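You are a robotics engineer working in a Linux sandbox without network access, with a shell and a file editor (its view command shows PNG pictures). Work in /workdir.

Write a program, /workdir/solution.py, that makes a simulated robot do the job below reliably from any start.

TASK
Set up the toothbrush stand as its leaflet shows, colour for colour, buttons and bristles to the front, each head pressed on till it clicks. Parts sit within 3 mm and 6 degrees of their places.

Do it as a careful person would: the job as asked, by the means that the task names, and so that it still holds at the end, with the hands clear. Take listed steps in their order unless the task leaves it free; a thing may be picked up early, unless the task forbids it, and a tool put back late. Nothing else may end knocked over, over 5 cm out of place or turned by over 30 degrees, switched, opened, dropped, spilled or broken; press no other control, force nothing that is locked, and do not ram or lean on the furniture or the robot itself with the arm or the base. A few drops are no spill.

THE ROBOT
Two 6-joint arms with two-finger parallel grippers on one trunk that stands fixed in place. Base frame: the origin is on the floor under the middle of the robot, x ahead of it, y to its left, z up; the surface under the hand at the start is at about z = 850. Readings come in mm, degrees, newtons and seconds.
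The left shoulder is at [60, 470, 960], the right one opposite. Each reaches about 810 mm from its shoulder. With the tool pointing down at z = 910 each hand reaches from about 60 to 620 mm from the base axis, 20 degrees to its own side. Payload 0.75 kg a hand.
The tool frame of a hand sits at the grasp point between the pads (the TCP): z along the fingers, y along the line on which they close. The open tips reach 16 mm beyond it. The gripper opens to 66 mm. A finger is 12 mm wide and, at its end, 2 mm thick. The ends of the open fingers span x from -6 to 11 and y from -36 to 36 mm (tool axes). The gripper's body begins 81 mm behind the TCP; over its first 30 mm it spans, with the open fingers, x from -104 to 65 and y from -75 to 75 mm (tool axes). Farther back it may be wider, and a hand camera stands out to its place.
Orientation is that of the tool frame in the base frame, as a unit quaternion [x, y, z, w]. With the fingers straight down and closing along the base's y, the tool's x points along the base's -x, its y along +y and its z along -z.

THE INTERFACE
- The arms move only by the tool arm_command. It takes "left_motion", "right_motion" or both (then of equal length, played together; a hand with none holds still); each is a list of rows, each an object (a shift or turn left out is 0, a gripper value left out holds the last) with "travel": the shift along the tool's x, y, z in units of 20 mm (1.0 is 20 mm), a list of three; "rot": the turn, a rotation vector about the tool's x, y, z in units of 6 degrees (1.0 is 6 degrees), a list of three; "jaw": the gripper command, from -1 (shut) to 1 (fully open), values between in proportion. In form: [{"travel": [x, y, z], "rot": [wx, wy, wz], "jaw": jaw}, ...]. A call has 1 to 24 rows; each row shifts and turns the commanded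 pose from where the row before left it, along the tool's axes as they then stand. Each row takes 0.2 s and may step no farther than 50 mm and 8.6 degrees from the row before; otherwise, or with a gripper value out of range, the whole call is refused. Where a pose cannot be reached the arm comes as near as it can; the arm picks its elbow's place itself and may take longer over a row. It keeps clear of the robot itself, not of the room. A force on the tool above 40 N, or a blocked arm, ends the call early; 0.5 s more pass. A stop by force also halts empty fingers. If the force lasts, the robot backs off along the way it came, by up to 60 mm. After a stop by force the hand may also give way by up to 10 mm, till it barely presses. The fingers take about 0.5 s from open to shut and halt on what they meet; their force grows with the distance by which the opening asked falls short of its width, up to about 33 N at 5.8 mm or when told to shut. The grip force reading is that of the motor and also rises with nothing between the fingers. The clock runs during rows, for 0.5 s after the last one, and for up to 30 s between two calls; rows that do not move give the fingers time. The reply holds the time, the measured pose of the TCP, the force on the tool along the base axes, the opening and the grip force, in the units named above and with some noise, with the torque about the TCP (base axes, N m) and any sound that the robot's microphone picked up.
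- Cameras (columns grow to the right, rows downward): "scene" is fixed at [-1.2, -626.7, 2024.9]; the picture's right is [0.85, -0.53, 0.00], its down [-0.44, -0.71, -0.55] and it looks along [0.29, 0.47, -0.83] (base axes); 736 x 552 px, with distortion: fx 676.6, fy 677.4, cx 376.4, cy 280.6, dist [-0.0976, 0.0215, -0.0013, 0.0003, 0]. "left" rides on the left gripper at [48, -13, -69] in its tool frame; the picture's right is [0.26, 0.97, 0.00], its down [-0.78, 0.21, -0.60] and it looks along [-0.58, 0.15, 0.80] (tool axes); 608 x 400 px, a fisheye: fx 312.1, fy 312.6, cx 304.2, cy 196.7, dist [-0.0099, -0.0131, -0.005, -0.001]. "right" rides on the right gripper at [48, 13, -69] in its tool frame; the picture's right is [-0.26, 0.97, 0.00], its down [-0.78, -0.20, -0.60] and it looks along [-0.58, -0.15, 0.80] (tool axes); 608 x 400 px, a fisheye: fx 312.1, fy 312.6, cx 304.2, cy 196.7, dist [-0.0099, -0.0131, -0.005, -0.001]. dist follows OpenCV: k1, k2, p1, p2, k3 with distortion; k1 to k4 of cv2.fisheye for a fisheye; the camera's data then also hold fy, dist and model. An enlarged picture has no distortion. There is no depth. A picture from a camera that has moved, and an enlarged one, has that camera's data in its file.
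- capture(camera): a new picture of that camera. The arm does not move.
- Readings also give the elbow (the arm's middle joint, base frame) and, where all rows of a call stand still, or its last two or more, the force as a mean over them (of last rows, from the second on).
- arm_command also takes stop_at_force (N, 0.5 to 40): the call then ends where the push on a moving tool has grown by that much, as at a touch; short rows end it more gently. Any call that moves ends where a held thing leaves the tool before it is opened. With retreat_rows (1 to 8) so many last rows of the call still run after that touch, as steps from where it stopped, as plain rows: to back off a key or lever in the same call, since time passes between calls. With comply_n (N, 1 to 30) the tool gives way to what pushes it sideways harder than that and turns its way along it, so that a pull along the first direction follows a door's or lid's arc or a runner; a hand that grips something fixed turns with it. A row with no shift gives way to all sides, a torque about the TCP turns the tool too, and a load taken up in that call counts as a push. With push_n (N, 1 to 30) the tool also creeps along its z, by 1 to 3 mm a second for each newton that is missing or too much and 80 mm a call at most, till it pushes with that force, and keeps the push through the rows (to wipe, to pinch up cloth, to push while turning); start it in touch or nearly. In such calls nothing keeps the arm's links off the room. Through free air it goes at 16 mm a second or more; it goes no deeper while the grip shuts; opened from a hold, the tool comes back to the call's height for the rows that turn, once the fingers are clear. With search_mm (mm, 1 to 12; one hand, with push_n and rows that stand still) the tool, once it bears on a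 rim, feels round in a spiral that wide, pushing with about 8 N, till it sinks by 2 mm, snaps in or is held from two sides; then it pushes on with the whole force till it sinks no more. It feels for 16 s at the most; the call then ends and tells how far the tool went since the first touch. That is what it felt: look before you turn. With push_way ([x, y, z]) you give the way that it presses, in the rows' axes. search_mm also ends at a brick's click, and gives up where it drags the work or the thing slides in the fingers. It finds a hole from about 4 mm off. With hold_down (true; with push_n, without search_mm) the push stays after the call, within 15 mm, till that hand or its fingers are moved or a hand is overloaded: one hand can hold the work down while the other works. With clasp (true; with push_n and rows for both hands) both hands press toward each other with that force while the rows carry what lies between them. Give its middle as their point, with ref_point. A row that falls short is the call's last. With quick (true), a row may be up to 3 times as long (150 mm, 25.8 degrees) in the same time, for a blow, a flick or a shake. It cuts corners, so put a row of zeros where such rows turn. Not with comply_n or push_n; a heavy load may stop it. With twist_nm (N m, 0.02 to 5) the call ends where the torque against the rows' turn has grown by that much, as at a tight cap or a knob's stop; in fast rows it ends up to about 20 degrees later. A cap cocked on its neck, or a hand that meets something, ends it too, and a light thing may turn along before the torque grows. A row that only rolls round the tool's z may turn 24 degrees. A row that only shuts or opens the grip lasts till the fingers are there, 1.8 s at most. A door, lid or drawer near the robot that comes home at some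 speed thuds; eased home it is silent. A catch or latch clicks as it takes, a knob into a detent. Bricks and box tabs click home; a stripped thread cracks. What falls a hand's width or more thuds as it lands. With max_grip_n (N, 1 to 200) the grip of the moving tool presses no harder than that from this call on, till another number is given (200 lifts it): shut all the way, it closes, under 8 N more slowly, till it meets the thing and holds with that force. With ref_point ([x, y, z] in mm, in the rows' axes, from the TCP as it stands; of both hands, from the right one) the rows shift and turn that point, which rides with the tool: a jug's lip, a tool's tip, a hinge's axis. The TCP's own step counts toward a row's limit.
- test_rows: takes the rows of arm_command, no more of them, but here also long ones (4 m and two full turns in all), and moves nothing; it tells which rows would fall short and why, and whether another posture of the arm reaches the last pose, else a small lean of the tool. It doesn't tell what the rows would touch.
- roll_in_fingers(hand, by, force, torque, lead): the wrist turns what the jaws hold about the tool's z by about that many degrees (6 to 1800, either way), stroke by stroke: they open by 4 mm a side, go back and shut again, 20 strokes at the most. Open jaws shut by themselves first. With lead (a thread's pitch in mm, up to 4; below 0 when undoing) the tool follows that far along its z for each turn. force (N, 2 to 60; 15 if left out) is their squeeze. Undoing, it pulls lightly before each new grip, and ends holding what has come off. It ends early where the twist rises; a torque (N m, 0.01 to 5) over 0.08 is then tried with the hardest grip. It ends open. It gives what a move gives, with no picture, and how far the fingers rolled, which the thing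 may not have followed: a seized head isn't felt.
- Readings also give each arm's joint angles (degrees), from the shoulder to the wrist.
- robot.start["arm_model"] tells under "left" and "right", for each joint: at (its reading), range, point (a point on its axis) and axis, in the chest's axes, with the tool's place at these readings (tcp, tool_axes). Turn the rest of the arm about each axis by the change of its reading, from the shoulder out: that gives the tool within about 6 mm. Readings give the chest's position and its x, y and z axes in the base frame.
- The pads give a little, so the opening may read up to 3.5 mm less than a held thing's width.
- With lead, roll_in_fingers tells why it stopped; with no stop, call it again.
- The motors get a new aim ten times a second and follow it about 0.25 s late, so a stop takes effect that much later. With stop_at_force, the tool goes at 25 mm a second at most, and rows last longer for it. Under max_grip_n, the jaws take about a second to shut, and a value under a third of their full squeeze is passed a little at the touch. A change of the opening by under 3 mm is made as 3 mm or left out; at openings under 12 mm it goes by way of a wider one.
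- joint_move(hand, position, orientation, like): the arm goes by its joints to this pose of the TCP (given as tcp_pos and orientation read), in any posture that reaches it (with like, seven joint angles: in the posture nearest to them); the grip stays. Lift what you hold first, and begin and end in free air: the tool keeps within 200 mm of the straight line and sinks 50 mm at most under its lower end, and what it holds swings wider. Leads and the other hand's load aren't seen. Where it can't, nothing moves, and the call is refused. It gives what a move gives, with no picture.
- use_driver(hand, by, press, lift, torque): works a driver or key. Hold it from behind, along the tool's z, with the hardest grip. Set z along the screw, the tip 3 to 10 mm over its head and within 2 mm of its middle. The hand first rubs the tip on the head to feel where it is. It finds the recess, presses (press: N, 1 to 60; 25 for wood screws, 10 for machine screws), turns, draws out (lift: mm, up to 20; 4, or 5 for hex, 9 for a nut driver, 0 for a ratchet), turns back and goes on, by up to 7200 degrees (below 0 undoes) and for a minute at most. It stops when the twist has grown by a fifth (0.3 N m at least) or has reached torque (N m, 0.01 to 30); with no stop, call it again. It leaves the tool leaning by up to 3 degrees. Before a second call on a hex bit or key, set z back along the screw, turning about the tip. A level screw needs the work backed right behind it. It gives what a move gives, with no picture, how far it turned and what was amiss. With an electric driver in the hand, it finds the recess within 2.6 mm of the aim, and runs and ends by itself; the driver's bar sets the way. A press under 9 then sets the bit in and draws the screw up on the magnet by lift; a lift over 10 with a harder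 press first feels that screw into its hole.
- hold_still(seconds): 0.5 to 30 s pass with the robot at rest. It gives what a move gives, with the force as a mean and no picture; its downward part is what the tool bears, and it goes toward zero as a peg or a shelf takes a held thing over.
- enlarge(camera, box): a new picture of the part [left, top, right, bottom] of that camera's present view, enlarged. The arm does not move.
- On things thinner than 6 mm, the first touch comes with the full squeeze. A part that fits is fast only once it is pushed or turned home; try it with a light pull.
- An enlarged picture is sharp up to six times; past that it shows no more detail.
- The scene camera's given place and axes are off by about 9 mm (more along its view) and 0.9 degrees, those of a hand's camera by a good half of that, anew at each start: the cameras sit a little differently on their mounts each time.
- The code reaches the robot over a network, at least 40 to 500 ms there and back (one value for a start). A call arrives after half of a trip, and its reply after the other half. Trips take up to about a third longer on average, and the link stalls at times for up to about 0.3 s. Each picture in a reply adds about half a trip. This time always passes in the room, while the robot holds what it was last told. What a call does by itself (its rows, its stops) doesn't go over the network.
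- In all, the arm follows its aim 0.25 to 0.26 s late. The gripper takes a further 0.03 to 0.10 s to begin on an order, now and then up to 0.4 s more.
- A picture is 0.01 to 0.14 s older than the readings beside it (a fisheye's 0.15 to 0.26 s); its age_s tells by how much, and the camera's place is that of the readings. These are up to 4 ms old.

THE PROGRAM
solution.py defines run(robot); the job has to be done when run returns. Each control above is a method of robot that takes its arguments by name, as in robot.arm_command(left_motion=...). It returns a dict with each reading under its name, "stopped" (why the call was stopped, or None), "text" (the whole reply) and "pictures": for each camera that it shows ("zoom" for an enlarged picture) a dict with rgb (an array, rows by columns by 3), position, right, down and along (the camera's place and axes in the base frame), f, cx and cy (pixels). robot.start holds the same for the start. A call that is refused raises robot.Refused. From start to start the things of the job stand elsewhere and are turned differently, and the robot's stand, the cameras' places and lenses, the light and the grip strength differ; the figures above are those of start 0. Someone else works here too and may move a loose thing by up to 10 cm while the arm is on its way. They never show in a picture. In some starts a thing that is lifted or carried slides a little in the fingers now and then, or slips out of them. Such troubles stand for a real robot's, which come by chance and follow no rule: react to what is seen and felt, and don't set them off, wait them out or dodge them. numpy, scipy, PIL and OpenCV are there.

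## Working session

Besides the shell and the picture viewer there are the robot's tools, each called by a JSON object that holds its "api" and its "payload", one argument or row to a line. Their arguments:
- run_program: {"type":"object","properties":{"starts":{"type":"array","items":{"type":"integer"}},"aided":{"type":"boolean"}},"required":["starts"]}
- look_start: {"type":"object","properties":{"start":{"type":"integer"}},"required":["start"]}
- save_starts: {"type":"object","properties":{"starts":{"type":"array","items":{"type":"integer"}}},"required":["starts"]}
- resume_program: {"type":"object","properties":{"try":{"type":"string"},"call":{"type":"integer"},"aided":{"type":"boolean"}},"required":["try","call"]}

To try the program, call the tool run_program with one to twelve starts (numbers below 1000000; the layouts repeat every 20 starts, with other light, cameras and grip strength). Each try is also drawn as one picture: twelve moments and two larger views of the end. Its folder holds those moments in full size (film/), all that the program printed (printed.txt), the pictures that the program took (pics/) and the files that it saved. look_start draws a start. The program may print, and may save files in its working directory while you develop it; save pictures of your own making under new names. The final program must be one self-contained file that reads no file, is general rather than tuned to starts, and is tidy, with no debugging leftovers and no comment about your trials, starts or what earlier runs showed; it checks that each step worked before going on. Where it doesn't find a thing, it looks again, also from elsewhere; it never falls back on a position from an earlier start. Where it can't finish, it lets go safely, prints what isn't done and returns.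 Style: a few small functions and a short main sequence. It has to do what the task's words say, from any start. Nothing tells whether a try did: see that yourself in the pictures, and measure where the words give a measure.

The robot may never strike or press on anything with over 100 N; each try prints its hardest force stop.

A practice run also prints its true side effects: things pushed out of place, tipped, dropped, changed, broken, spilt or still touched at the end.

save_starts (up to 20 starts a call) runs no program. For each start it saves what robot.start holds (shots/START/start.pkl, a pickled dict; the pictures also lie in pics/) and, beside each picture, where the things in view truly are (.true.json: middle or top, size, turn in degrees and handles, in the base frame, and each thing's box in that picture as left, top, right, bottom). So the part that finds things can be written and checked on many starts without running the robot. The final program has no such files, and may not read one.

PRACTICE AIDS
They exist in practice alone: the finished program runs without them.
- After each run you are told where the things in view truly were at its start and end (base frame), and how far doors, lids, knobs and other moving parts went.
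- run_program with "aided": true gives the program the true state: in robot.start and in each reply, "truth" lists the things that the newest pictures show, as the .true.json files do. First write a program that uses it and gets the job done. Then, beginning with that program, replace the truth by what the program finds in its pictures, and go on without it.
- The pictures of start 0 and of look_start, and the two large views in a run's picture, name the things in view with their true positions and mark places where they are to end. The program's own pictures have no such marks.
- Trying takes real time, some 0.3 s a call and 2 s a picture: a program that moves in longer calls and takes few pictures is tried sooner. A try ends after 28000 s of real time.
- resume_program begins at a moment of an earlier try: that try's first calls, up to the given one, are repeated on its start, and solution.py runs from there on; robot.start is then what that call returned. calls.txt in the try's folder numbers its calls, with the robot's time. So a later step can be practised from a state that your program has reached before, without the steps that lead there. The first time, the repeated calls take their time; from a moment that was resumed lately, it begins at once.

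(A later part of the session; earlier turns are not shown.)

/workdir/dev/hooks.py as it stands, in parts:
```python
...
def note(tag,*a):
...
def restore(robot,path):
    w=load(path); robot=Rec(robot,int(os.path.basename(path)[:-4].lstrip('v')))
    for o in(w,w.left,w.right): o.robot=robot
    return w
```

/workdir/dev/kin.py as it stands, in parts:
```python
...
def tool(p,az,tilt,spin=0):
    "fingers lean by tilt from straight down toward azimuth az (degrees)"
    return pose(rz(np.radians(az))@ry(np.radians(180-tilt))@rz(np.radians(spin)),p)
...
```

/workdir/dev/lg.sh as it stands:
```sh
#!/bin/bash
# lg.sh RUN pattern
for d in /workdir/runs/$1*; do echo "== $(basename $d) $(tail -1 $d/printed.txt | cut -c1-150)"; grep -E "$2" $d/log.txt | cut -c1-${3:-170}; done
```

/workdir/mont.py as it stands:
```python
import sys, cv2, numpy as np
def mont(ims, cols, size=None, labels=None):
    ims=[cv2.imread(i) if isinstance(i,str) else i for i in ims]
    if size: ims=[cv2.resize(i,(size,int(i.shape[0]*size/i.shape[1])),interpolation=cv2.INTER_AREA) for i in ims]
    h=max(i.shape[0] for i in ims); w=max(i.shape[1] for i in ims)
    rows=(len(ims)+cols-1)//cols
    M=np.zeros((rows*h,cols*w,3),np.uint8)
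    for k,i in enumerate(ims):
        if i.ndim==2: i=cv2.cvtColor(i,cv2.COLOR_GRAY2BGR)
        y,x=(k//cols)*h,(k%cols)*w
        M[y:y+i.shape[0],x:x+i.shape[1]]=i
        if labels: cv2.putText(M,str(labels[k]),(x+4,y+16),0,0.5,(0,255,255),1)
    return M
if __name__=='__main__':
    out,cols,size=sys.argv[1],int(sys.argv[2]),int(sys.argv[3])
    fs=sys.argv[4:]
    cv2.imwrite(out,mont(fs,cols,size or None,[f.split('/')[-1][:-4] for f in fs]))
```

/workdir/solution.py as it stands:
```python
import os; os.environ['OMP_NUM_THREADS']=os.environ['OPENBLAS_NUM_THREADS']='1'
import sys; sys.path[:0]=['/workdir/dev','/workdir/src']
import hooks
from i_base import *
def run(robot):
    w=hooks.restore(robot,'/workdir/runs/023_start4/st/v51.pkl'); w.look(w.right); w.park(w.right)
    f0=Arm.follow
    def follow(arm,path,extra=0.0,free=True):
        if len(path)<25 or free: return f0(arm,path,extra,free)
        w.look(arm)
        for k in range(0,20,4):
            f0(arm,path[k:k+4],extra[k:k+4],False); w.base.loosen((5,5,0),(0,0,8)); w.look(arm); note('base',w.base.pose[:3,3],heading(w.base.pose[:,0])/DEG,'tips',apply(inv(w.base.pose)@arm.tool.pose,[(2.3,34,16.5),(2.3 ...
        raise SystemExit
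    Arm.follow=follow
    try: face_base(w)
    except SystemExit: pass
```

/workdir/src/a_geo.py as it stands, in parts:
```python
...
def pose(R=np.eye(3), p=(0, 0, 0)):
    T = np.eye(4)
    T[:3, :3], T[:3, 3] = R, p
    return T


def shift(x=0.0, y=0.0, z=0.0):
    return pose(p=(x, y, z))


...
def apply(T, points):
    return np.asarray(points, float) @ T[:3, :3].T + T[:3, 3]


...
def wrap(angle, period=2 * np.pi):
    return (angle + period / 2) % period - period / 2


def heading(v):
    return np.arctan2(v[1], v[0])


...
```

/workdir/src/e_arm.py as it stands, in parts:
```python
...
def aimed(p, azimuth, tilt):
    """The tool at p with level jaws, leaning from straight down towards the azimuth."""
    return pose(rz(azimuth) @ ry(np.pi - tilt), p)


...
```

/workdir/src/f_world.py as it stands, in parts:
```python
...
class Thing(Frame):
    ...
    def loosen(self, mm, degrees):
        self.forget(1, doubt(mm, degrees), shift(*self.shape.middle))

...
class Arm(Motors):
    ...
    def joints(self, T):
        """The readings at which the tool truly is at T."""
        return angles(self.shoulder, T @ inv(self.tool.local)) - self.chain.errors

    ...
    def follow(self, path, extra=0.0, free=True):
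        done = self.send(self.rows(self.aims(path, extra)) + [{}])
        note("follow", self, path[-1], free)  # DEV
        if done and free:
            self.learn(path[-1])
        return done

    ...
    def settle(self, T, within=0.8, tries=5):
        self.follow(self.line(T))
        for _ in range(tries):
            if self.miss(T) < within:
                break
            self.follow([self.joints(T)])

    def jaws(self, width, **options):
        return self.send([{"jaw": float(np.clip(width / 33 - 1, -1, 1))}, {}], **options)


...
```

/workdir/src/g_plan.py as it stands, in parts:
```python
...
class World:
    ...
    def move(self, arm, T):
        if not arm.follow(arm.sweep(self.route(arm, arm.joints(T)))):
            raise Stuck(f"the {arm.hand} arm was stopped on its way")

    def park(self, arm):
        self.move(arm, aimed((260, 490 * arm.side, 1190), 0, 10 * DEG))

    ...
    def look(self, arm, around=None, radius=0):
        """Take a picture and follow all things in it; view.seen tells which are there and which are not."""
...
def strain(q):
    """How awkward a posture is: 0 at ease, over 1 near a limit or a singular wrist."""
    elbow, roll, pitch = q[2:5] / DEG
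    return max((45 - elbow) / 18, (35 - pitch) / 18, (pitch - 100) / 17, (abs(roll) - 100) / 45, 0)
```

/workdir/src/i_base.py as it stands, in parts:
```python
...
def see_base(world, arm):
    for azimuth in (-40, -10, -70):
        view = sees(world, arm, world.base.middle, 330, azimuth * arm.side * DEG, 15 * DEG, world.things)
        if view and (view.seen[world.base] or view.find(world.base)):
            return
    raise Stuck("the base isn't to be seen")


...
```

```bash
cd /workdir; dev/lg.sh 024 "base \[|!!|MARK|rest|stroke|contact" 150; python mont.py tmp/m.png 3 500 runs/024_start4/ov/00[4-9].jpg
```

```text
== 024_start4 FileNotFoundError: [Errno 2] No such file or directory: '/workdir/runs/023_start4/st/v51.pkl'grep: /workdir/runs/024_start4/log.txt: No such file or directory
[ WARN:0@0.005] global loadsave.cpp:275 findDecoder imread_('runs/024_start4/ov/00[4-9].jpg'): can't open/read file: check file path/integrity
Traceback (most recent call last):
  File "/workdir/mont.py", line 17, in <module>
    cv2.imwrite(out,mont(fs,cols,size or None,[f.split('/')[-1][:-4] for f in fs]))
                    ~~~~^^^^^^^^^^^^^^^^^^^^^^^^^^^^^^^^^^^^^^^^^^^^^^^^^^^^^^^^^^
  File "/workdir/mont.py", line 4, in mont
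    if size: ims=[cv2.resize(i,(size,int(i.shape[0]*size/i.shape[1])),interpolation=cv2.INTER_AREA) for i in ims]
                                         ^^^^^^^
AttributeError: 'NoneType' object has no attribute 'shape'
```

View /workdir/tmp/m.png

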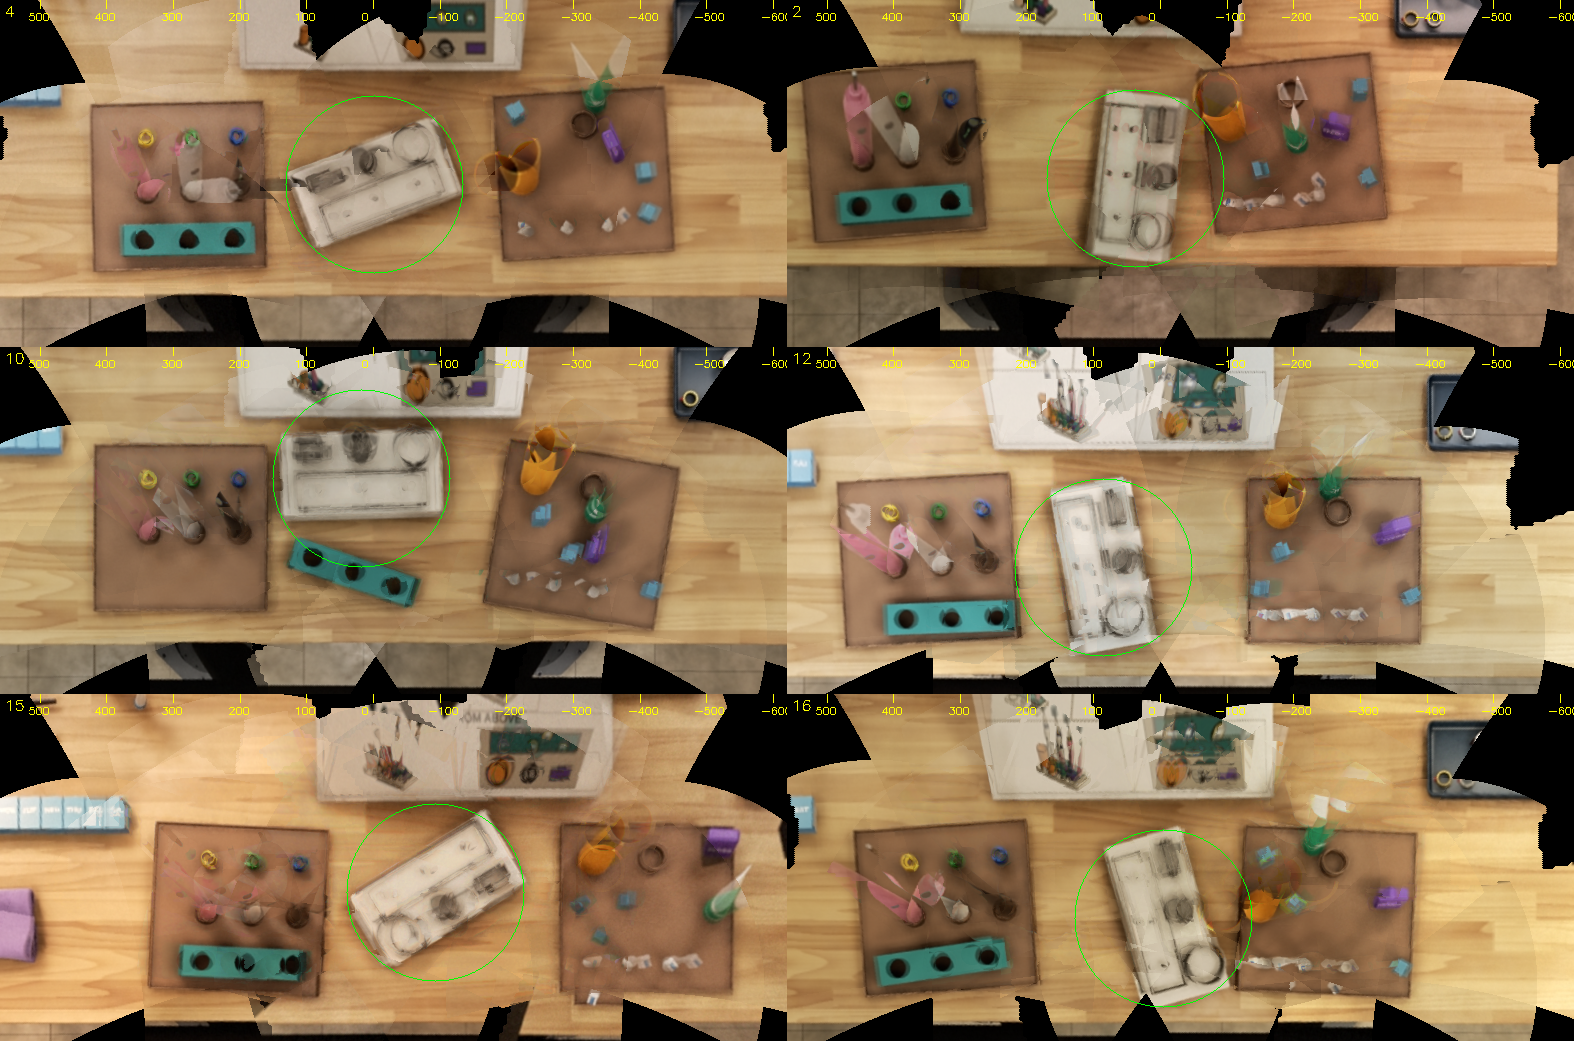

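```bash
cd /workdir; rm tmp/m.png; sed -i 's/v51.pkl/v50.pkl/; s/w.look(w.right); w.park/see_base(w,w.right); w.park/' solution.py
```

```text
(no output)
```

{"api": "resume_program", "payload": {
  "try": "023_start4",
  "call": 50
}}

```text
start 4: the program ran to its end; ended at 174 s after 24 calls; force stops 0; side effects: teeth base is still touched; picture: runs/025_start4/film.png
truly, at the start (base frame, mm): toothbrush stand base middle [444.0, -1.0, 869.0], turned 111.0 degrees; brush holder bar middle [360.0, 281.0, 864.0], turned -89.0 degrees; white toothbrush handle middle [434.0, 273.0, 937.0], turned -64.0 degrees; blue ring middle [512.0, 206.0, 865.0], turned -89.0 degrees; bristle cover middle [397.0, -409.0, 867.0], turned -27.0 degrees; black toothbrush handle middle [436.0, 205.0, 937.0], turned -119.0 degrees; yellow ring middle [509.0, 342.0, 865.0], turned -89.0 degrees; bristle cover middle [545.0, -213.0, 867.0], turned -149.0 degrees; pink toothbrush handle middle [433.0, 341.0, 937.0], turned -79.0 degrees; green ring middle [510.0, 274.0, 865.0], turned -89.0 degrees; bristle cover middle [457.0, -405.0, 867.0], turned -172.0 degrees; rinse cup middle [453.0, -223.0, 895.0], turned -54.0 degrees; mint toothpaste tube middle [568.0, -333.0, 917.0], turned -144.0 degrees; purple floss box middle [496.0, -360.0, 879.0], turned 26.0 degrees; sonic brush head middle [373.0, -231.0, 893.0], turned -107.0 degrees; sonic brush head middle [376.0, -292.0, 893.0], turned -72.0 degrees
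truly, at the end (base frame, mm): toothbrush stand base middle [419.0, -10.0, 869.0], turned 166.0 degrees; brush holder bar middle [360.0, 281.0, 864.0], turned -89.0 degrees; white toothbrush handle middle [434.0, 273.0, 937.0], turned -64.0 degrees; blue ring middle [512.0, 206.0, 865.0], turned -89.0 degrees; bristle cover middle [397.0, -409.0, 867.0], turned -27.0 degrees; black toothbrush handle middle [436.0, 205.0, 937.0], turned -119.0 degrees; yellow ring middle [509.0, 342.0, 865.0], turned -89.0 degrees; bristle cover middle [545.0, -213.0, 867.0], turned -149.0 degrees; pink toothbrush handle middle [433.0, 341.0, 937.0], turned -79.0 degrees; green ring middle [510.0, 274.0, 865.0], turned -89.0 degrees; bristle cover middle [457.0, -405.0, 867.0], turned -172.0 degrees; rinse cup middle [453.0, -223.0, 895.0], turned -54.0 degrees; mint toothpaste tube middle [568.0, -333.0, 917.0], turned -144.0 degrees; purple floss box middle [496.0, -360.0, 879.0], turned 26.0 degrees; sonic brush head middle [373.0, -231.0, 893.0], turned -107.0 degrees; sonic brush head middle [376.0, -292.0, 893.0], turned -72.0 degrees
```

```bash
cd /workdir; dev/lg.sh 025 "base \[|!!|MARK|rest|stroke|contact" 150; python mont.py tmp/m.png 3 450 runs/025_start4/ov/00[4-9].jpg
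```

```text
== 025_start4 
[53] base [403.9 -25.3 849.9] [406.2 -15.1 850. ] 136.9069045044513
[53] stroke right -1 16 37 3 34
[65]   go [409.  22. 890.] miss [-1.5 -1.5  0.3] dq [ 0.04 -0.26  0.36 -0.01  0.26  0.19] F [-3. -0.  2.] w 66.1 contact
[66] base [408.4 -21.6 849.9] 136.28340182536925 tips [ 66.5 -33.3  24.2  -1.2 -39.9  24.4]
[67]   go [399.  28. 891.] miss [ 6.2 -1.5  6.7] dq [-0.73 -0.43 -0.3   0.57 -0.13  1.87] F [2. 4. 6.] w 64.8 contact
[68] base [408.6 -21.7 849.9] 136.37718115068816 tips [ 66.8 -20.2  31.3  10.6 -58.5  30.7]
[69]   go [386.  22. 892.] miss [10.6 -0.8 10.9] dq [-0.75 -0.74 -0.53 -0.3  -0.71  0.27] F [6. 4. 6.] w 66.1 contact
[70] base [408.7 -21.7 850. ] 136.39207671980975 tips [ 62.   -3.1  34.5  20.1 -56.6  36.5]
[71]   go [375.  12. 892.] miss [13.8 -8.   2.6] dq [-1.4  -0.53  0.44 -0.48 -0.71  0.18] F [6. 3. 2.] w 66.1 contact
[72] base [409.  -21.5 850. ] 136.41146444231637 tips [ 48.7  19.9  26.3  22.6 -42.8  27.4]
[73]   go [367.   0. 893.] miss [20.8 -8.7  1.2] dq [-1.87 -0.07 -0.25 -0.9  -1.12  0.26] F [ 4. -0.  2.] w 66.1 contact
[74] base [423.4  -9.2 850. ] 166.754474594717 tips [ 54.6  27.3  24.6  13.2 -26.7  26.4]
```

View /workdir/tmp/m.png

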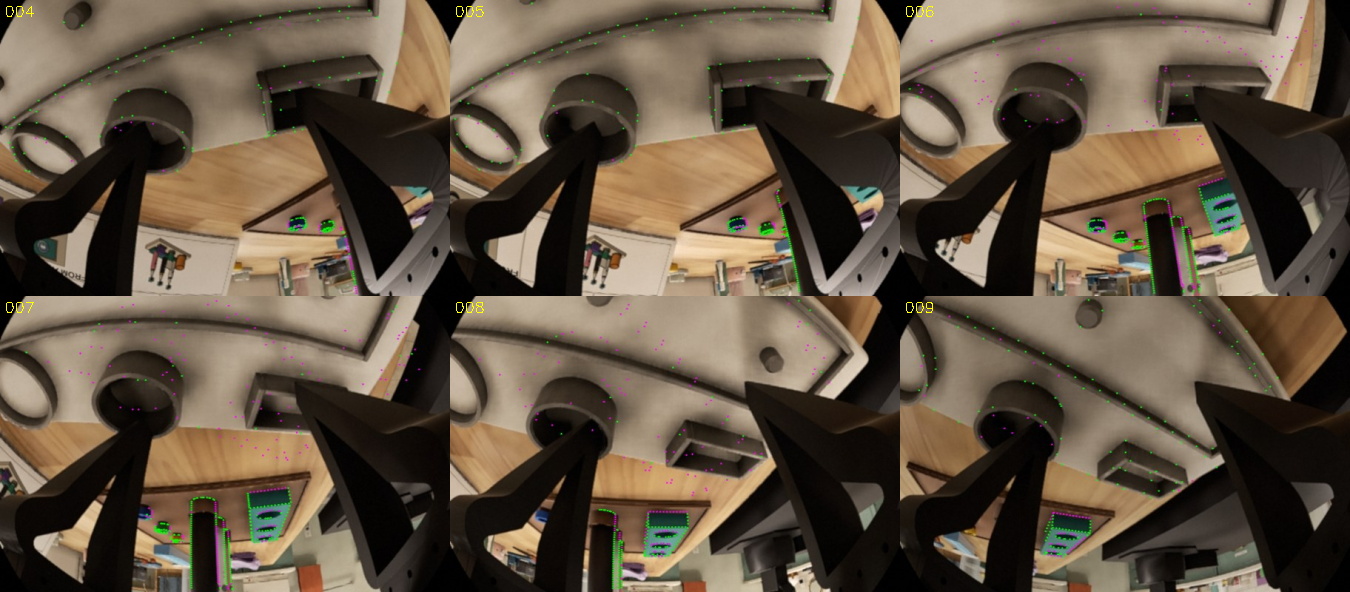

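```bash
cd /workdir; rm tmp/m.png
cat > solution.py <<'E'
import os; os.environ['OMP_NUM_THREADS']=os.environ['OPENBLAS_NUM_THREADS']='1'
import sys; sys.path[:0]=['/workdir/dev','/workdir/src']
import hooks
from i_base import *
def run(robot):
    w=hooks.restore(robot,'/workdir/runs/023_start4/st/v50.pkl'); see_base(w,w.right); w.park(w.right)
    base=w.base; arm=w.left; tilt=25*DEG
    def hold(lead=0): return pose(rz(lead*DEG),(*FLOSS_AT,DECK+1.5))@aimed((0,0,0),np.pi,tilt)@shift(-7.2,0,-16.5)
    def hold(lead=0): return pose(rz(lead*DEG),(*FLOSS_AT,DECK+1.5))@aimed((0,0,0),np.pi,tilt)@shift(-7.2,0,-16.5)
    w.move(arm,shift(z=45)@base.pose@hold()); arm.jaws(40)
    for h in(16,0): w.look(arm); arm.settle(shift(z=h)@base.pose@hold(),1.2,3)
    arm.jaws(0); note('width',arm.width); note('mark',w,'held')
    B=base.pose
    steps=[(0,l) for l in(5,10,15,20)]+[(a,min(20+a/2,32)) for a in range(4,64,4)]
    for k in range(0,len(steps),3):
        path=[arm.joints(B@pose(rz(a*DEG))@hold(l)) for a,l in steps[k:k+3]]
        ok=arm.follow(path,0.0,False); a,l=steps[k:k+3][-1]
        base.loosen((5,5,0),(0,0,10)); v=w.look(arm); R=inv(base.pose)@arm.tool.pose
        note('base',v.seen[base],base.pose[:3,3],'turned %.0f plan'%(heading((inv(B)@base.pose)[:,0])/DEG),a,l,'play %.0f'%(wrap(heading(R[:,1])+np.pi/2)/DEG),'tips',apply(R,[(2.3,arm.width/2,16.5),(2.3,-arm.width/2,16.5)]).ravel(),'strain %.1f'%strain(arm.q))
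        if not ok: break
    arm.jaws(50)
E
```

```text
(no output)
```

{"api": "resume_program", "payload": {
  "try": "023_start4",
  "call": 50
}}

```text
start 4: the program ran to its end; ended at 181 s after 29 calls; force stops 0; side effects: none; picture: runs/026_start4/film.png
truly, at the start (base frame, mm): toothbrush stand base middle [444.0, -1.0, 869.0], turned 111.0 degrees; brush holder bar middle [360.0, 281.0, 864.0], turned -89.0 degrees; white toothbrush handle middle [434.0, 273.0, 937.0], turned -64.0 degrees; blue ring middle [512.0, 206.0, 865.0], turned -89.0 degrees; bristle cover middle [397.0, -409.0, 867.0], turned -27.0 degrees; black toothbrush handle middle [436.0, 205.0, 937.0], turned -119.0 degrees; yellow ring middle [509.0, 342.0, 865.0], turned -89.0 degrees; bristle cover middle [545.0, -213.0, 867.0], turned -149.0 degrees; pink toothbrush handle middle [433.0, 341.0, 937.0], turned -79.0 degrees; green ring middle [510.0, 274.0, 865.0], turned -89.0 degrees; bristle cover middle [457.0, -405.0, 867.0], turned -172.0 degrees; rinse cup middle [453.0, -223.0, 895.0], turned -54.0 degrees; mint toothpaste tube middle [568.0, -333.0, 917.0], turned -144.0 degrees; purple floss box middle [496.0, -360.0, 879.0], turned 26.0 degrees; sonic brush head middle [373.0, -231.0, 893.0], turned -107.0 degrees; sonic brush head middle [376.0, -292.0, 893.0], turned -72.0 degrees
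truly, at the end (base frame, mm): toothbrush stand base middle [397.0, -32.0, 869.0], turned -167.0 degrees; brush holder bar middle [360.0, 281.0, 864.0], turned -89.0 degrees; white toothbrush handle middle [434.0, 273.0, 937.0], turned -64.0 degrees; blue ring middle [512.0, 206.0, 865.0], turned -89.0 degrees; bristle cover middle [397.0, -409.0, 867.0], turned -27.0 degrees; black toothbrush handle middle [436.0, 205.0, 937.0], turned -119.0 degrees; yellow ring middle [509.0, 342.0, 865.0], turned -89.0 degrees; bristle cover middle [545.0, -213.0, 867.0], turned -149.0 degrees; pink toothbrush handle middle [433.0, 341.0, 937.0], turned -79.0 degrees; green ring middle [510.0, 274.0, 865.0], turned -89.0 degrees; bristle cover middle [457.0, -405.0, 867.0], turned -172.0 degrees; rinse cup middle [453.0, -223.0, 895.0], turned -54.0 degrees; mint toothpaste tube middle [568.0, -333.0, 917.0], turned -144.0 degrees; purple floss box middle [496.0, -360.0, 879.0], turned 26.0 degrees; sonic brush head middle [373.0, -231.0, 893.0], turned -107.0 degrees; sonic brush head middle [376.0, -292.0, 893.0], turned -72.0 degrees
```

```bash
cd /workdir; dev/lg.sh 026 " base [TFN]|!!|MARK|rest|width|contact" 150; python mont.py tmp/m.png 3 450 runs/026_start4/ov/00[3-8].jpg
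```

```text
== 026_start4 
[63] width 25.9
[63] MARK held cpu 2
[64]   go [366.  47. 891.] miss [-3.6 -2.1 -0.4] dq [-0.44 -0.09  0.26  0.03 -0.29  1.53] F [-3.  6.  1.] w 28.7 contact
[65] base True [403.7 -25.2 850. ] turned 3 plan 0 15 play 10 tips [ 72.6 -44.9  25.5  67.4 -16.7  25.2] strain 0.0
[66]   go [355.  41. 891.] miss [-2.4 -0.8 -0.6] dq [-0.35 -0.19  0.55  0.45 -0.51  0.92] F [-1.  4.  0.] w 33.9 contact
[67] base True [402.1 -24.2 850. ] turned 9 plan 8 24.0 play 22 tips [ 76.2 -46.9  25.   63.7 -15.4  24.7] strain 0.0
[68]   go [342.  30. 891.] miss [-1.4 -0.3  0.1] dq [-0.19 -0.27  0.5   0.23 -0.45  1.58] F [-2.  6.  0.] w 38.5 contact
[69] base True [401.1 -24.5 850. ] turned 20 plan 20 30.0 play 28 tips [ 78.5 -48.8  25.8  60.3 -14.9  25.5] strain 0.0
[70]   go [332.  16. 891.] miss [-1.6 -0.7  1. ] dq [-0.2  -0.25  0.26  0.04 -0.19  1.55] F [-2.  5. -0.] w 39.9 contact
[71] base True [400.2 -25.5 850. ] turned 32 plan 32 32 play 31 tips [ 79.3 -49.3  26.7  59.  -14.9  26.4] strain 0.0
[72]   go [324.   0. 891.] miss [-1.6 -0.8  2.1] dq [-0.27 -0.17 -0.02  0.23  0.16  1.6 ] F [-3.  8.  2.] w 40.6 contact
[73] base True [399.9 -27.2 850. ] turned 42 plan 44 32 play 32 tips [ 80.  -48.5  27.6  58.5 -14.   27.2] strain 0.0
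[74]   go [320. -16. 891.] miss [-0.8  1.3  4.2] dq [-0.03 -1.53  2.08 -0.09 -1.03  1.17] F [-3. 10.  3.] w 40.9 contact
[75] base True [400.8 -27.3 850. ] turned 54 plan 56 32 play 33 tips [ 80.5 -49.5  28.5  58.5 -15.   28.3] strain 0.5
[76] !! arm_command stopped in row 2 (left hand): the held thing left the tool; the commanded pose is now the measured one
[77] rest [ 0.  -0.   1.8]
[77]   go [319. -22. 892.] miss [-1.3  1.6  3.1] dq [-0.17 -1.31  2.08  0.23 -0.59 -0.07] F [-0. -3.  0.] w 0.0 contact
[78] base True [400.7 -28.2 849.9] turned 55 plan 60 32 play 37 tips [ 71.1 -29.6  29.8  71.1 -29.6  29.8] strain 1.1
```

View /workdir/tmp/m.png

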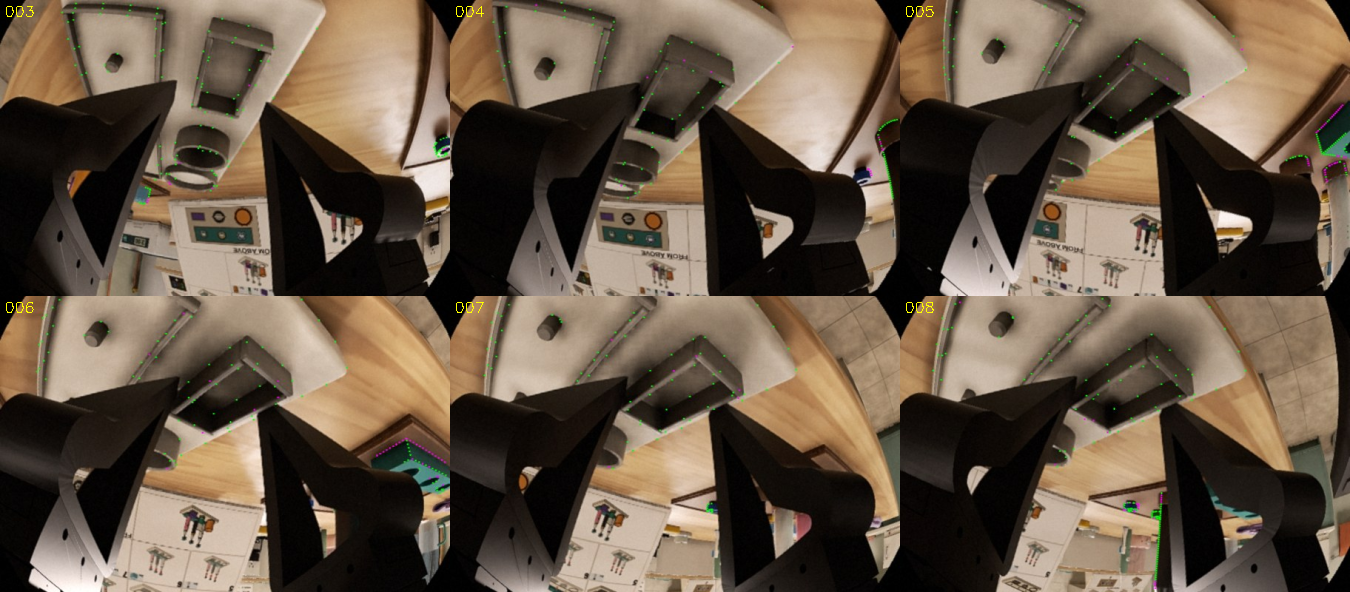

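```bash
cd /workdir; ls; wc -l src/*.py dev/*
```

```text
dev
mont.py
pics
runs
shots
solution.py
src
start0
tmp
     90 src/a_geo.py
    119 src/b_solid.py
     74 src/c_parts.py
    244 src/d_see.py
     93 src/e_arm.py
    296 src/f_world.py
    128 src/g_plan.py
     64 src/h_survey.py
     70 src/i_base.py
      0 dev/__pycache__
     17 dev/data.py
     81 dev/hooks.py
     54 dev/kin.py
      3 dev/lg.sh
     28 dev/models.py
     17 dev/plot.py
     19 dev/rec.py
     53 dev/shapefit.py
     14 dev/truth.py
   1464 total
```

```bash
cd /workdir; cat src/a_geo.py src/b_solid.py src/c_parts.py
```

```text
import contextlib
import functools
import itertools

import cv2
import numpy as np
from scipy.linalg import block_diag
from scipy.spatial import ConvexHull
from scipy.spatial.transform import Rotation

DEG = np.pi / 180
UP = np.array([0.0, 0.0, 1.0])
TABLE = 850.0


# ---------------------------------------------------------------- poses

def rot(vector):
    return cv2.Rodrigues(np.asarray(vector, float))[0]


def ry(a):
    c, s = np.cos(a), np.sin(a)
    return np.array([[c, 0, s], [0, 1, 0], [-s, 0, c]])


def rz(a):
    c, s = np.cos(a), np.sin(a)
    return np.array([[c, -s, 0], [s, c, 0], [0, 0, 1]])


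def rotvec(T):
    return Rotation.from_matrix(T[:3, :3]).as_rotvec()


def pose(R=np.eye(3), p=(0, 0, 0)):
    T = np.eye(4)
    T[:3, :3], T[:3, 3] = R, p
    return T


def shift(x=0.0, y=0.0, z=0.0):
    return pose(p=(x, y, z))


def inv(T):
    return pose(T[:3, :3].T, -T[:3, :3].T @ T[:3, 3])


def apply(T, points):
    return np.asarray(points, float) @ T[:3, :3].T + T[:3, 3]


def nudged(T, d):
    """T shifted by d[:3] and turned by d[3:], both in its own axes."""
    return T @ pose(rot(d[3:]), d[:3])


def offset(A, B):
    """The nudge that takes A to B."""
    D = inv(A) @ B
    return np.r_[D[:3, 3], rotvec(D)]


def adjoint(T):
    """The matrix that restates a nudge of the frame T in the axes that T is given in."""
    R = T[:3, :3]
    return np.block([[R, np.cross(T[:3, 3], R.T).T], [np.zeros((3, 3)), R]])


def root(cov):
    values, vectors = np.linalg.eigh(cov)
    return vectors * np.sqrt(values.clip(1e-14))


def norm(v):
    return np.linalg.norm(v, axis=-1)


def wrap(angle, period=2 * np.pi):
    return (angle + period / 2) % period - period / 2


def heading(v):
    return np.arctan2(v[1], v[0])


def lean(T):
    return np.arccos(np.clip(T[2, 2], -1, 1))

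from a_geo import *  # DEV

# ---------------------------------------------------------------- solids

TONES = {  # log brightness, red against green, blue against yellow
    "teal": (4.95, -0.49, 0.2), "white": (5.35, 0.04, -0.09), "cream": (5.3, 0.05, -0.12), "grey": (4.95, 0.08, -0.15),
    "steel": (4.9, 0.1, -0.18), "black": (4.0, 0.08, -0.11), "yellow": (5.2, 0.13, -0.76), "pink": (5.15, 0.34, -0.12),
    "green": (4.85, -0.4, -0.3), "blue": (4.69, -0.26, 0.49), "slate": (4.9, -0.25, 0.18), "orange": (5.0, 0.35, -0.9),
    "mint": (4.7, -0.6, 0.0), "purple": (4.8, 0.3, 0.3), "button": (4.7, 0.04, -0.06), "bristle": (4.9, -0.28, 0.3)}


class Solid:
    """The convex hull of some points, less any convex hollows. One without a colour only blocks and hides."""

    def __init__(self, points, colour="", holes=(), creases=True):
        self.points, self.colour = np.array(points, float), colour
        self.holes = [Solid(h, colour) for h in holes]
        hull = ConvexHull(self.points)
        faces = hull.equations
        self.planes = np.unique(faces.round(6), axis=0)
        self.middle = (self.points.min(0) + self.points.max(0)) / 2
        self.radius = norm(self.points - self.middle).max()
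        a, b = np.repeat(np.arange(len(faces)), 3), hull.neighbors.ravel()
        bend = (faces[a, :3] * faces[b, :3]).sum(1)
        real = (a < b) & (bend < 0.999999)
        self.ends = hull.simplices[:, [[1, 2], [2, 0], [0, 1]]].reshape(-1, 2)[real]
        self.sides = np.stack([faces[a[real]], faces[b[real]]], 1)
        self.sharp = (bend[real] < 0.6) & creases
        self.facets, self.normals = self.points[hull.simplices], faces[:, :3]

    def skin(self, count):
        """Points spread over the surface, with their normals."""
        a, b, c = self.facets.transpose(1, 0, 2)
        area = np.cumsum(norm(np.cross(b - a, c - a)))
        i = np.searchsorted(area, (np.arange(count) + 0.5) / count * area[-1])
        mix = np.random.default_rng(0).dirichlet((1, 1, 1), count)
        return np.einsum("nk,nkj->nj", mix, self.facets[i]), self.normals[i]

    def span(self, starts, rays, grow):
        """The stretch of each ray that lies in the hull."""
        gap = starts @ self.planes[:, :3].T + self.planes[:, 3] - grow
        rate = rays @ self.planes[:, :3].T + 1e-12
        t = -gap / rate
        return np.where(rate < 0, t, 0).max(1).clip(0), np.where(rate > 0, t, 1).min(1).clip(None, 1)

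    def hides(self, starts, rays, grow):
        t = (((self.middle - starts) * rays).sum(1) / (rays * rays).sum(1)).clip(0, 1)
        hit = norm(starts + t[:, None] * rays - self.middle) < self.radius + grow
        if hit.any():
            starts, rays = starts[hit], rays[hit]
            enter, leave = self.span(starts, rays, grow)
            solid = leave > enter
            for hole in self.holes:
                first, last = hole.span(starts, rays, 0.05 - min(grow, 0))
                solid &= (first > enter) | (last < leave)
            hit[hit] = solid
        return hit

    def distance(self, points):
        gap = (points @ self.planes[:, :3].T + self.planes[:, 3]).max(-1)
        for hole in self.holes:
            gap = np.maximum(gap, 0.01 - hole.distance(points))
        return gap


class Shape:
    """A rigid thing made of solids."""

    def __init__(self, *solids):
        self.solids = solids
        self.points = np.vstack([s.points for s in solids])
        self.low, self.high = self.points.min(0), self.points.max(0)
        self.middle = (self.low + self.high) / 2
        self.radius = norm(self.points - self.middle).max()
        parts = [(s, 1) for s in solids] + [(h, -1) for s in solids for h in s.holes]
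        self.ends = np.vstack([s.points[s.ends] for s, _ in parts])
        self.sides = np.vstack([s.sides for s, _ in parts])
        self.sharp = np.hstack([s.sharp for s, _ in parts])
        self.outer = np.hstack([np.full(len(s.ends), sign > 0) for s, sign in parts])
        self.painted = np.hstack([np.full(len(s.ends), s.colour != "") for s, _ in parts])
        self.tones = np.vstack([np.tile(TONES.get(s.colour, (0, 0, 0)), (len(s.ends), 1)) for s, _ in parts])

    def paint(self):
        """Points on the open surface, with their normals and tones."""
        parts = []
        for solid in self.solids:
            points, normals = solid.skin(200)
            free = np.flatnonzero(self.distance(points) > -0.005)
            free = free[solid.distance(points[free]) < 0.005]
            free = free[np.linspace(0, len(free) - 1, 40 if solid is self.solids[0] else 10).astype(int)]
            parts.append((points[free], normals[free], np.tile(TONES[solid.colour], (len(free), 1))))
        return [np.vstack(p) for p in zip(*parts)]

    def hides(self, points, eye, grow=-0.12):
        hidden = np.zeros(len(points), bool)
        for solid in self.solids:
            hidden |= solid.hides(points, eye - points, grow)
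        return hidden

    def distance(self, points):
        return np.min([s.distance(points) for s in self.solids], 0)


def lathe(*profile, at=(0, 0), n=36):
    """Points of a turned body; the profile lists (radius, height)."""
    a = np.arange(n) * 2 * np.pi / n
    return np.vstack([np.c_[at[0] + r * np.cos(a), at[1] + r * np.sin(a), np.full(n, z)] for r, z in profile])


def block(x, y, z0, z1, at=(0, 0), fillet=0.0):
    """Points of a box with half sizes x and y."""
    signs = np.array(list(itertools.product((-1, 1), repeat=3)))
    corners = signs * (np.array([x, y, (z1 - z0) / 2]) - fillet) + (*at, (z0 + z1) / 2)
    if not fillet:
        return corners
    arc = np.array([v for v in itertools.product(range(4), repeat=3) if sum(v) == 3])
    return (corners[:, None] + fillet * signs[:, None] * arc / norm(arc)[:, None]).reshape(-1, 3)

from b_solid import *  # DEV

# ---------------------------------------------------------------- the kit (mm; z up from the foot, front towards -y)

def turned(colour, *profile, **options):
    return Solid(lathe(*profile, **options), colour, creases=False)


def sleeve(colour, inner, outer, z0, z1, at=(0, 0)):
    return Solid(lathe((outer, z0), (outer, z1), at=at), colour, [lathe((inner, z0), (inner, z1), at=at)])


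def fence(x, y, wall, z1, at):
    return Solid(block(x + wall, y + wall, DECK, z1, at), "grey", [block(x, y, DECK, z1, at)])


def oval(x, y, z):
    return lathe((1, z)) * (x, y, 1)


def handle_shape(colour):
    button = lathe((5.1, 12), (5.1, 14.7), at=(0, 97.8), n=20)[:, [0, 2, 1]] * (1, -1, 1)
    return Shape(Solid(lathe((13.9, 0), (13.9, 123.5), (11, 136)), colour),
                 turned(colour, (6.45, 136), (6.45, 144.1), (5.55, 145)),
                 turned("steel", (2.15, 145), (2.15, 164.3), (1.55, 164.9), n=16),
                 Solid(button, "button", creases=False))


def finger(side, rear):
    """The end of a finger, or all of it, when the jaws are shut."""
    sections = [(16.5, -2.6, 7.2, 0, 1.6), (-30, -19.4, 16.1, 4.6, 22.5)]
    if rear:
        sections = [(-27, -18.8, 16, 4, 21.7), (-45, -27, 27, 5.5, 26), (-55, -30, 28, 6, 26), (-78, -24, 21, 6, 26)]
    return np.array([(x, side * y, z) for z, x0, x1, y0, y1 in sections for x in (x0, x1) for y in (y0, y1)])


@functools.lru_cache(8)
def jaws_shape(width):
    return Shape(*[Solid(finger(side, rear) + (0, side * width / 2, 0), "" if rear else "black", creases=False)
                   for side in (1, -1) for rear in (False, True)])


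DECK = 22.0
ROW, CUP_AT, TUBE_AT, FLOSS_AT = (0, 27.9), (-78, -28.9), (0, -30), (75, -30)
BASE = Shape(Solid(block(120, 60, 1.8, DECK, fillet=4.3), "cream", creases=False),
             fence(96.05, 23.1, 2.75, 26.3, ROW), fence(22.1, 10.1, 2.65, 33.4, FLOSS_AT),
             sleeve("grey", 25, 28, DECK, 29.7, CUP_AT), sleeve("grey", 16.6, 19.8, DECK, 37.5, TUBE_AT),
             *[turned("grey", (3.95, DECK), (3.95, 28.5), (3.15, 29.3), at=(x, ROW[1]), n=20) for x in (-65, 0, 65)])
BAR = Shape(Solid(block(95, 22, 0, 18), "teal", [lathe((14.45, 0), (14.45, 18), at=(x, 0)) for x in (-65, 0, 65)]))
HEAD = Shape(turned("white", (7.65, 0), (7.65, 20.9), (4.05, 36)), turned("white", (3.65, 36), (3.65, 57), n=20),
             Solid(block(6.1, 3.1, 54.8, 76, (0, 0.55), 2.5), "white", creases=False),
             Solid(block(4.8, 4.5, 57.1, 74.3, (0, -6.5)), "white", creases=False),
             Solid(block(1.6, 4.6, 56.9, 74.5, (0, -6.6)), "bristle", creases=False))
COVER = Shape(Solid(block(10.3, 10.3, 0, 23.7), "slate", creases=False))
CUP = Shape(Solid(lathe((24, 0), (28, 80), n=48), "orange", [lathe((21.3, 3), (25.2, 80), n=48)]))
TUBE = Shape(turned("mint", (16, 0), (16, 19.1)), Solid(oval(15.4, 15.4, 19.1).tolist() + oval(15.4, 15.4, 24.9).tolist(), "white"),
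             Solid(np.vstack([oval(15.4, 15.4, 24.9), oval(19.7, 9.8, 69.2)]), "mint"),
             Solid(np.vstack([oval(19.7, 9.8, 69.2), oval(23.6, 0.8, 124)]), "white"))
FLOSS = Shape(Solid(block(20.9, 9, 0, 48, fillet=4.9), "purple", creases=False))
COLLAR = Shape(Solid(lathe((18, 0), (18, 21), n=12)))
LEAFLET = Shape(Solid([(x, y, z) for x, z in ((0, 0), (0, 10), (110, 330), (200, 330), (200, 0)) for y in (-240, 240)]))


class Kind:
    """A sort of part: its shape, the turn after which it looks the same (0 if any), and how finely to try turns."""

    def __init__(self, shape, period, tries, level=TABLE + 4):
        self.shape, self.period, self.tries, self.level = shape, period * DEG, tries, level


KINDS = {"base": Kind(BASE, 360, 48, TABLE), "bar": Kind(BAR, 180, 15), "cup": Kind(CUP, 0, 1),
         "tube": Kind(TUBE, 180, 6), "floss": Kind(FLOSS, 180, 6), "cover": Kind(COVER, 90, 3), "head": Kind(HEAD, 360, 6),
         **{f"{c} handle": Kind(handle_shape(c), 360, 1) for c in ("white", "black", "pink")},
         **{f"{c} ring": Kind(Shape(sleeve(c, 6.75, 11, 0, 8.8)), 0, 1, TABLE + 10) for c in ("blue", "yellow", "green")}}
```

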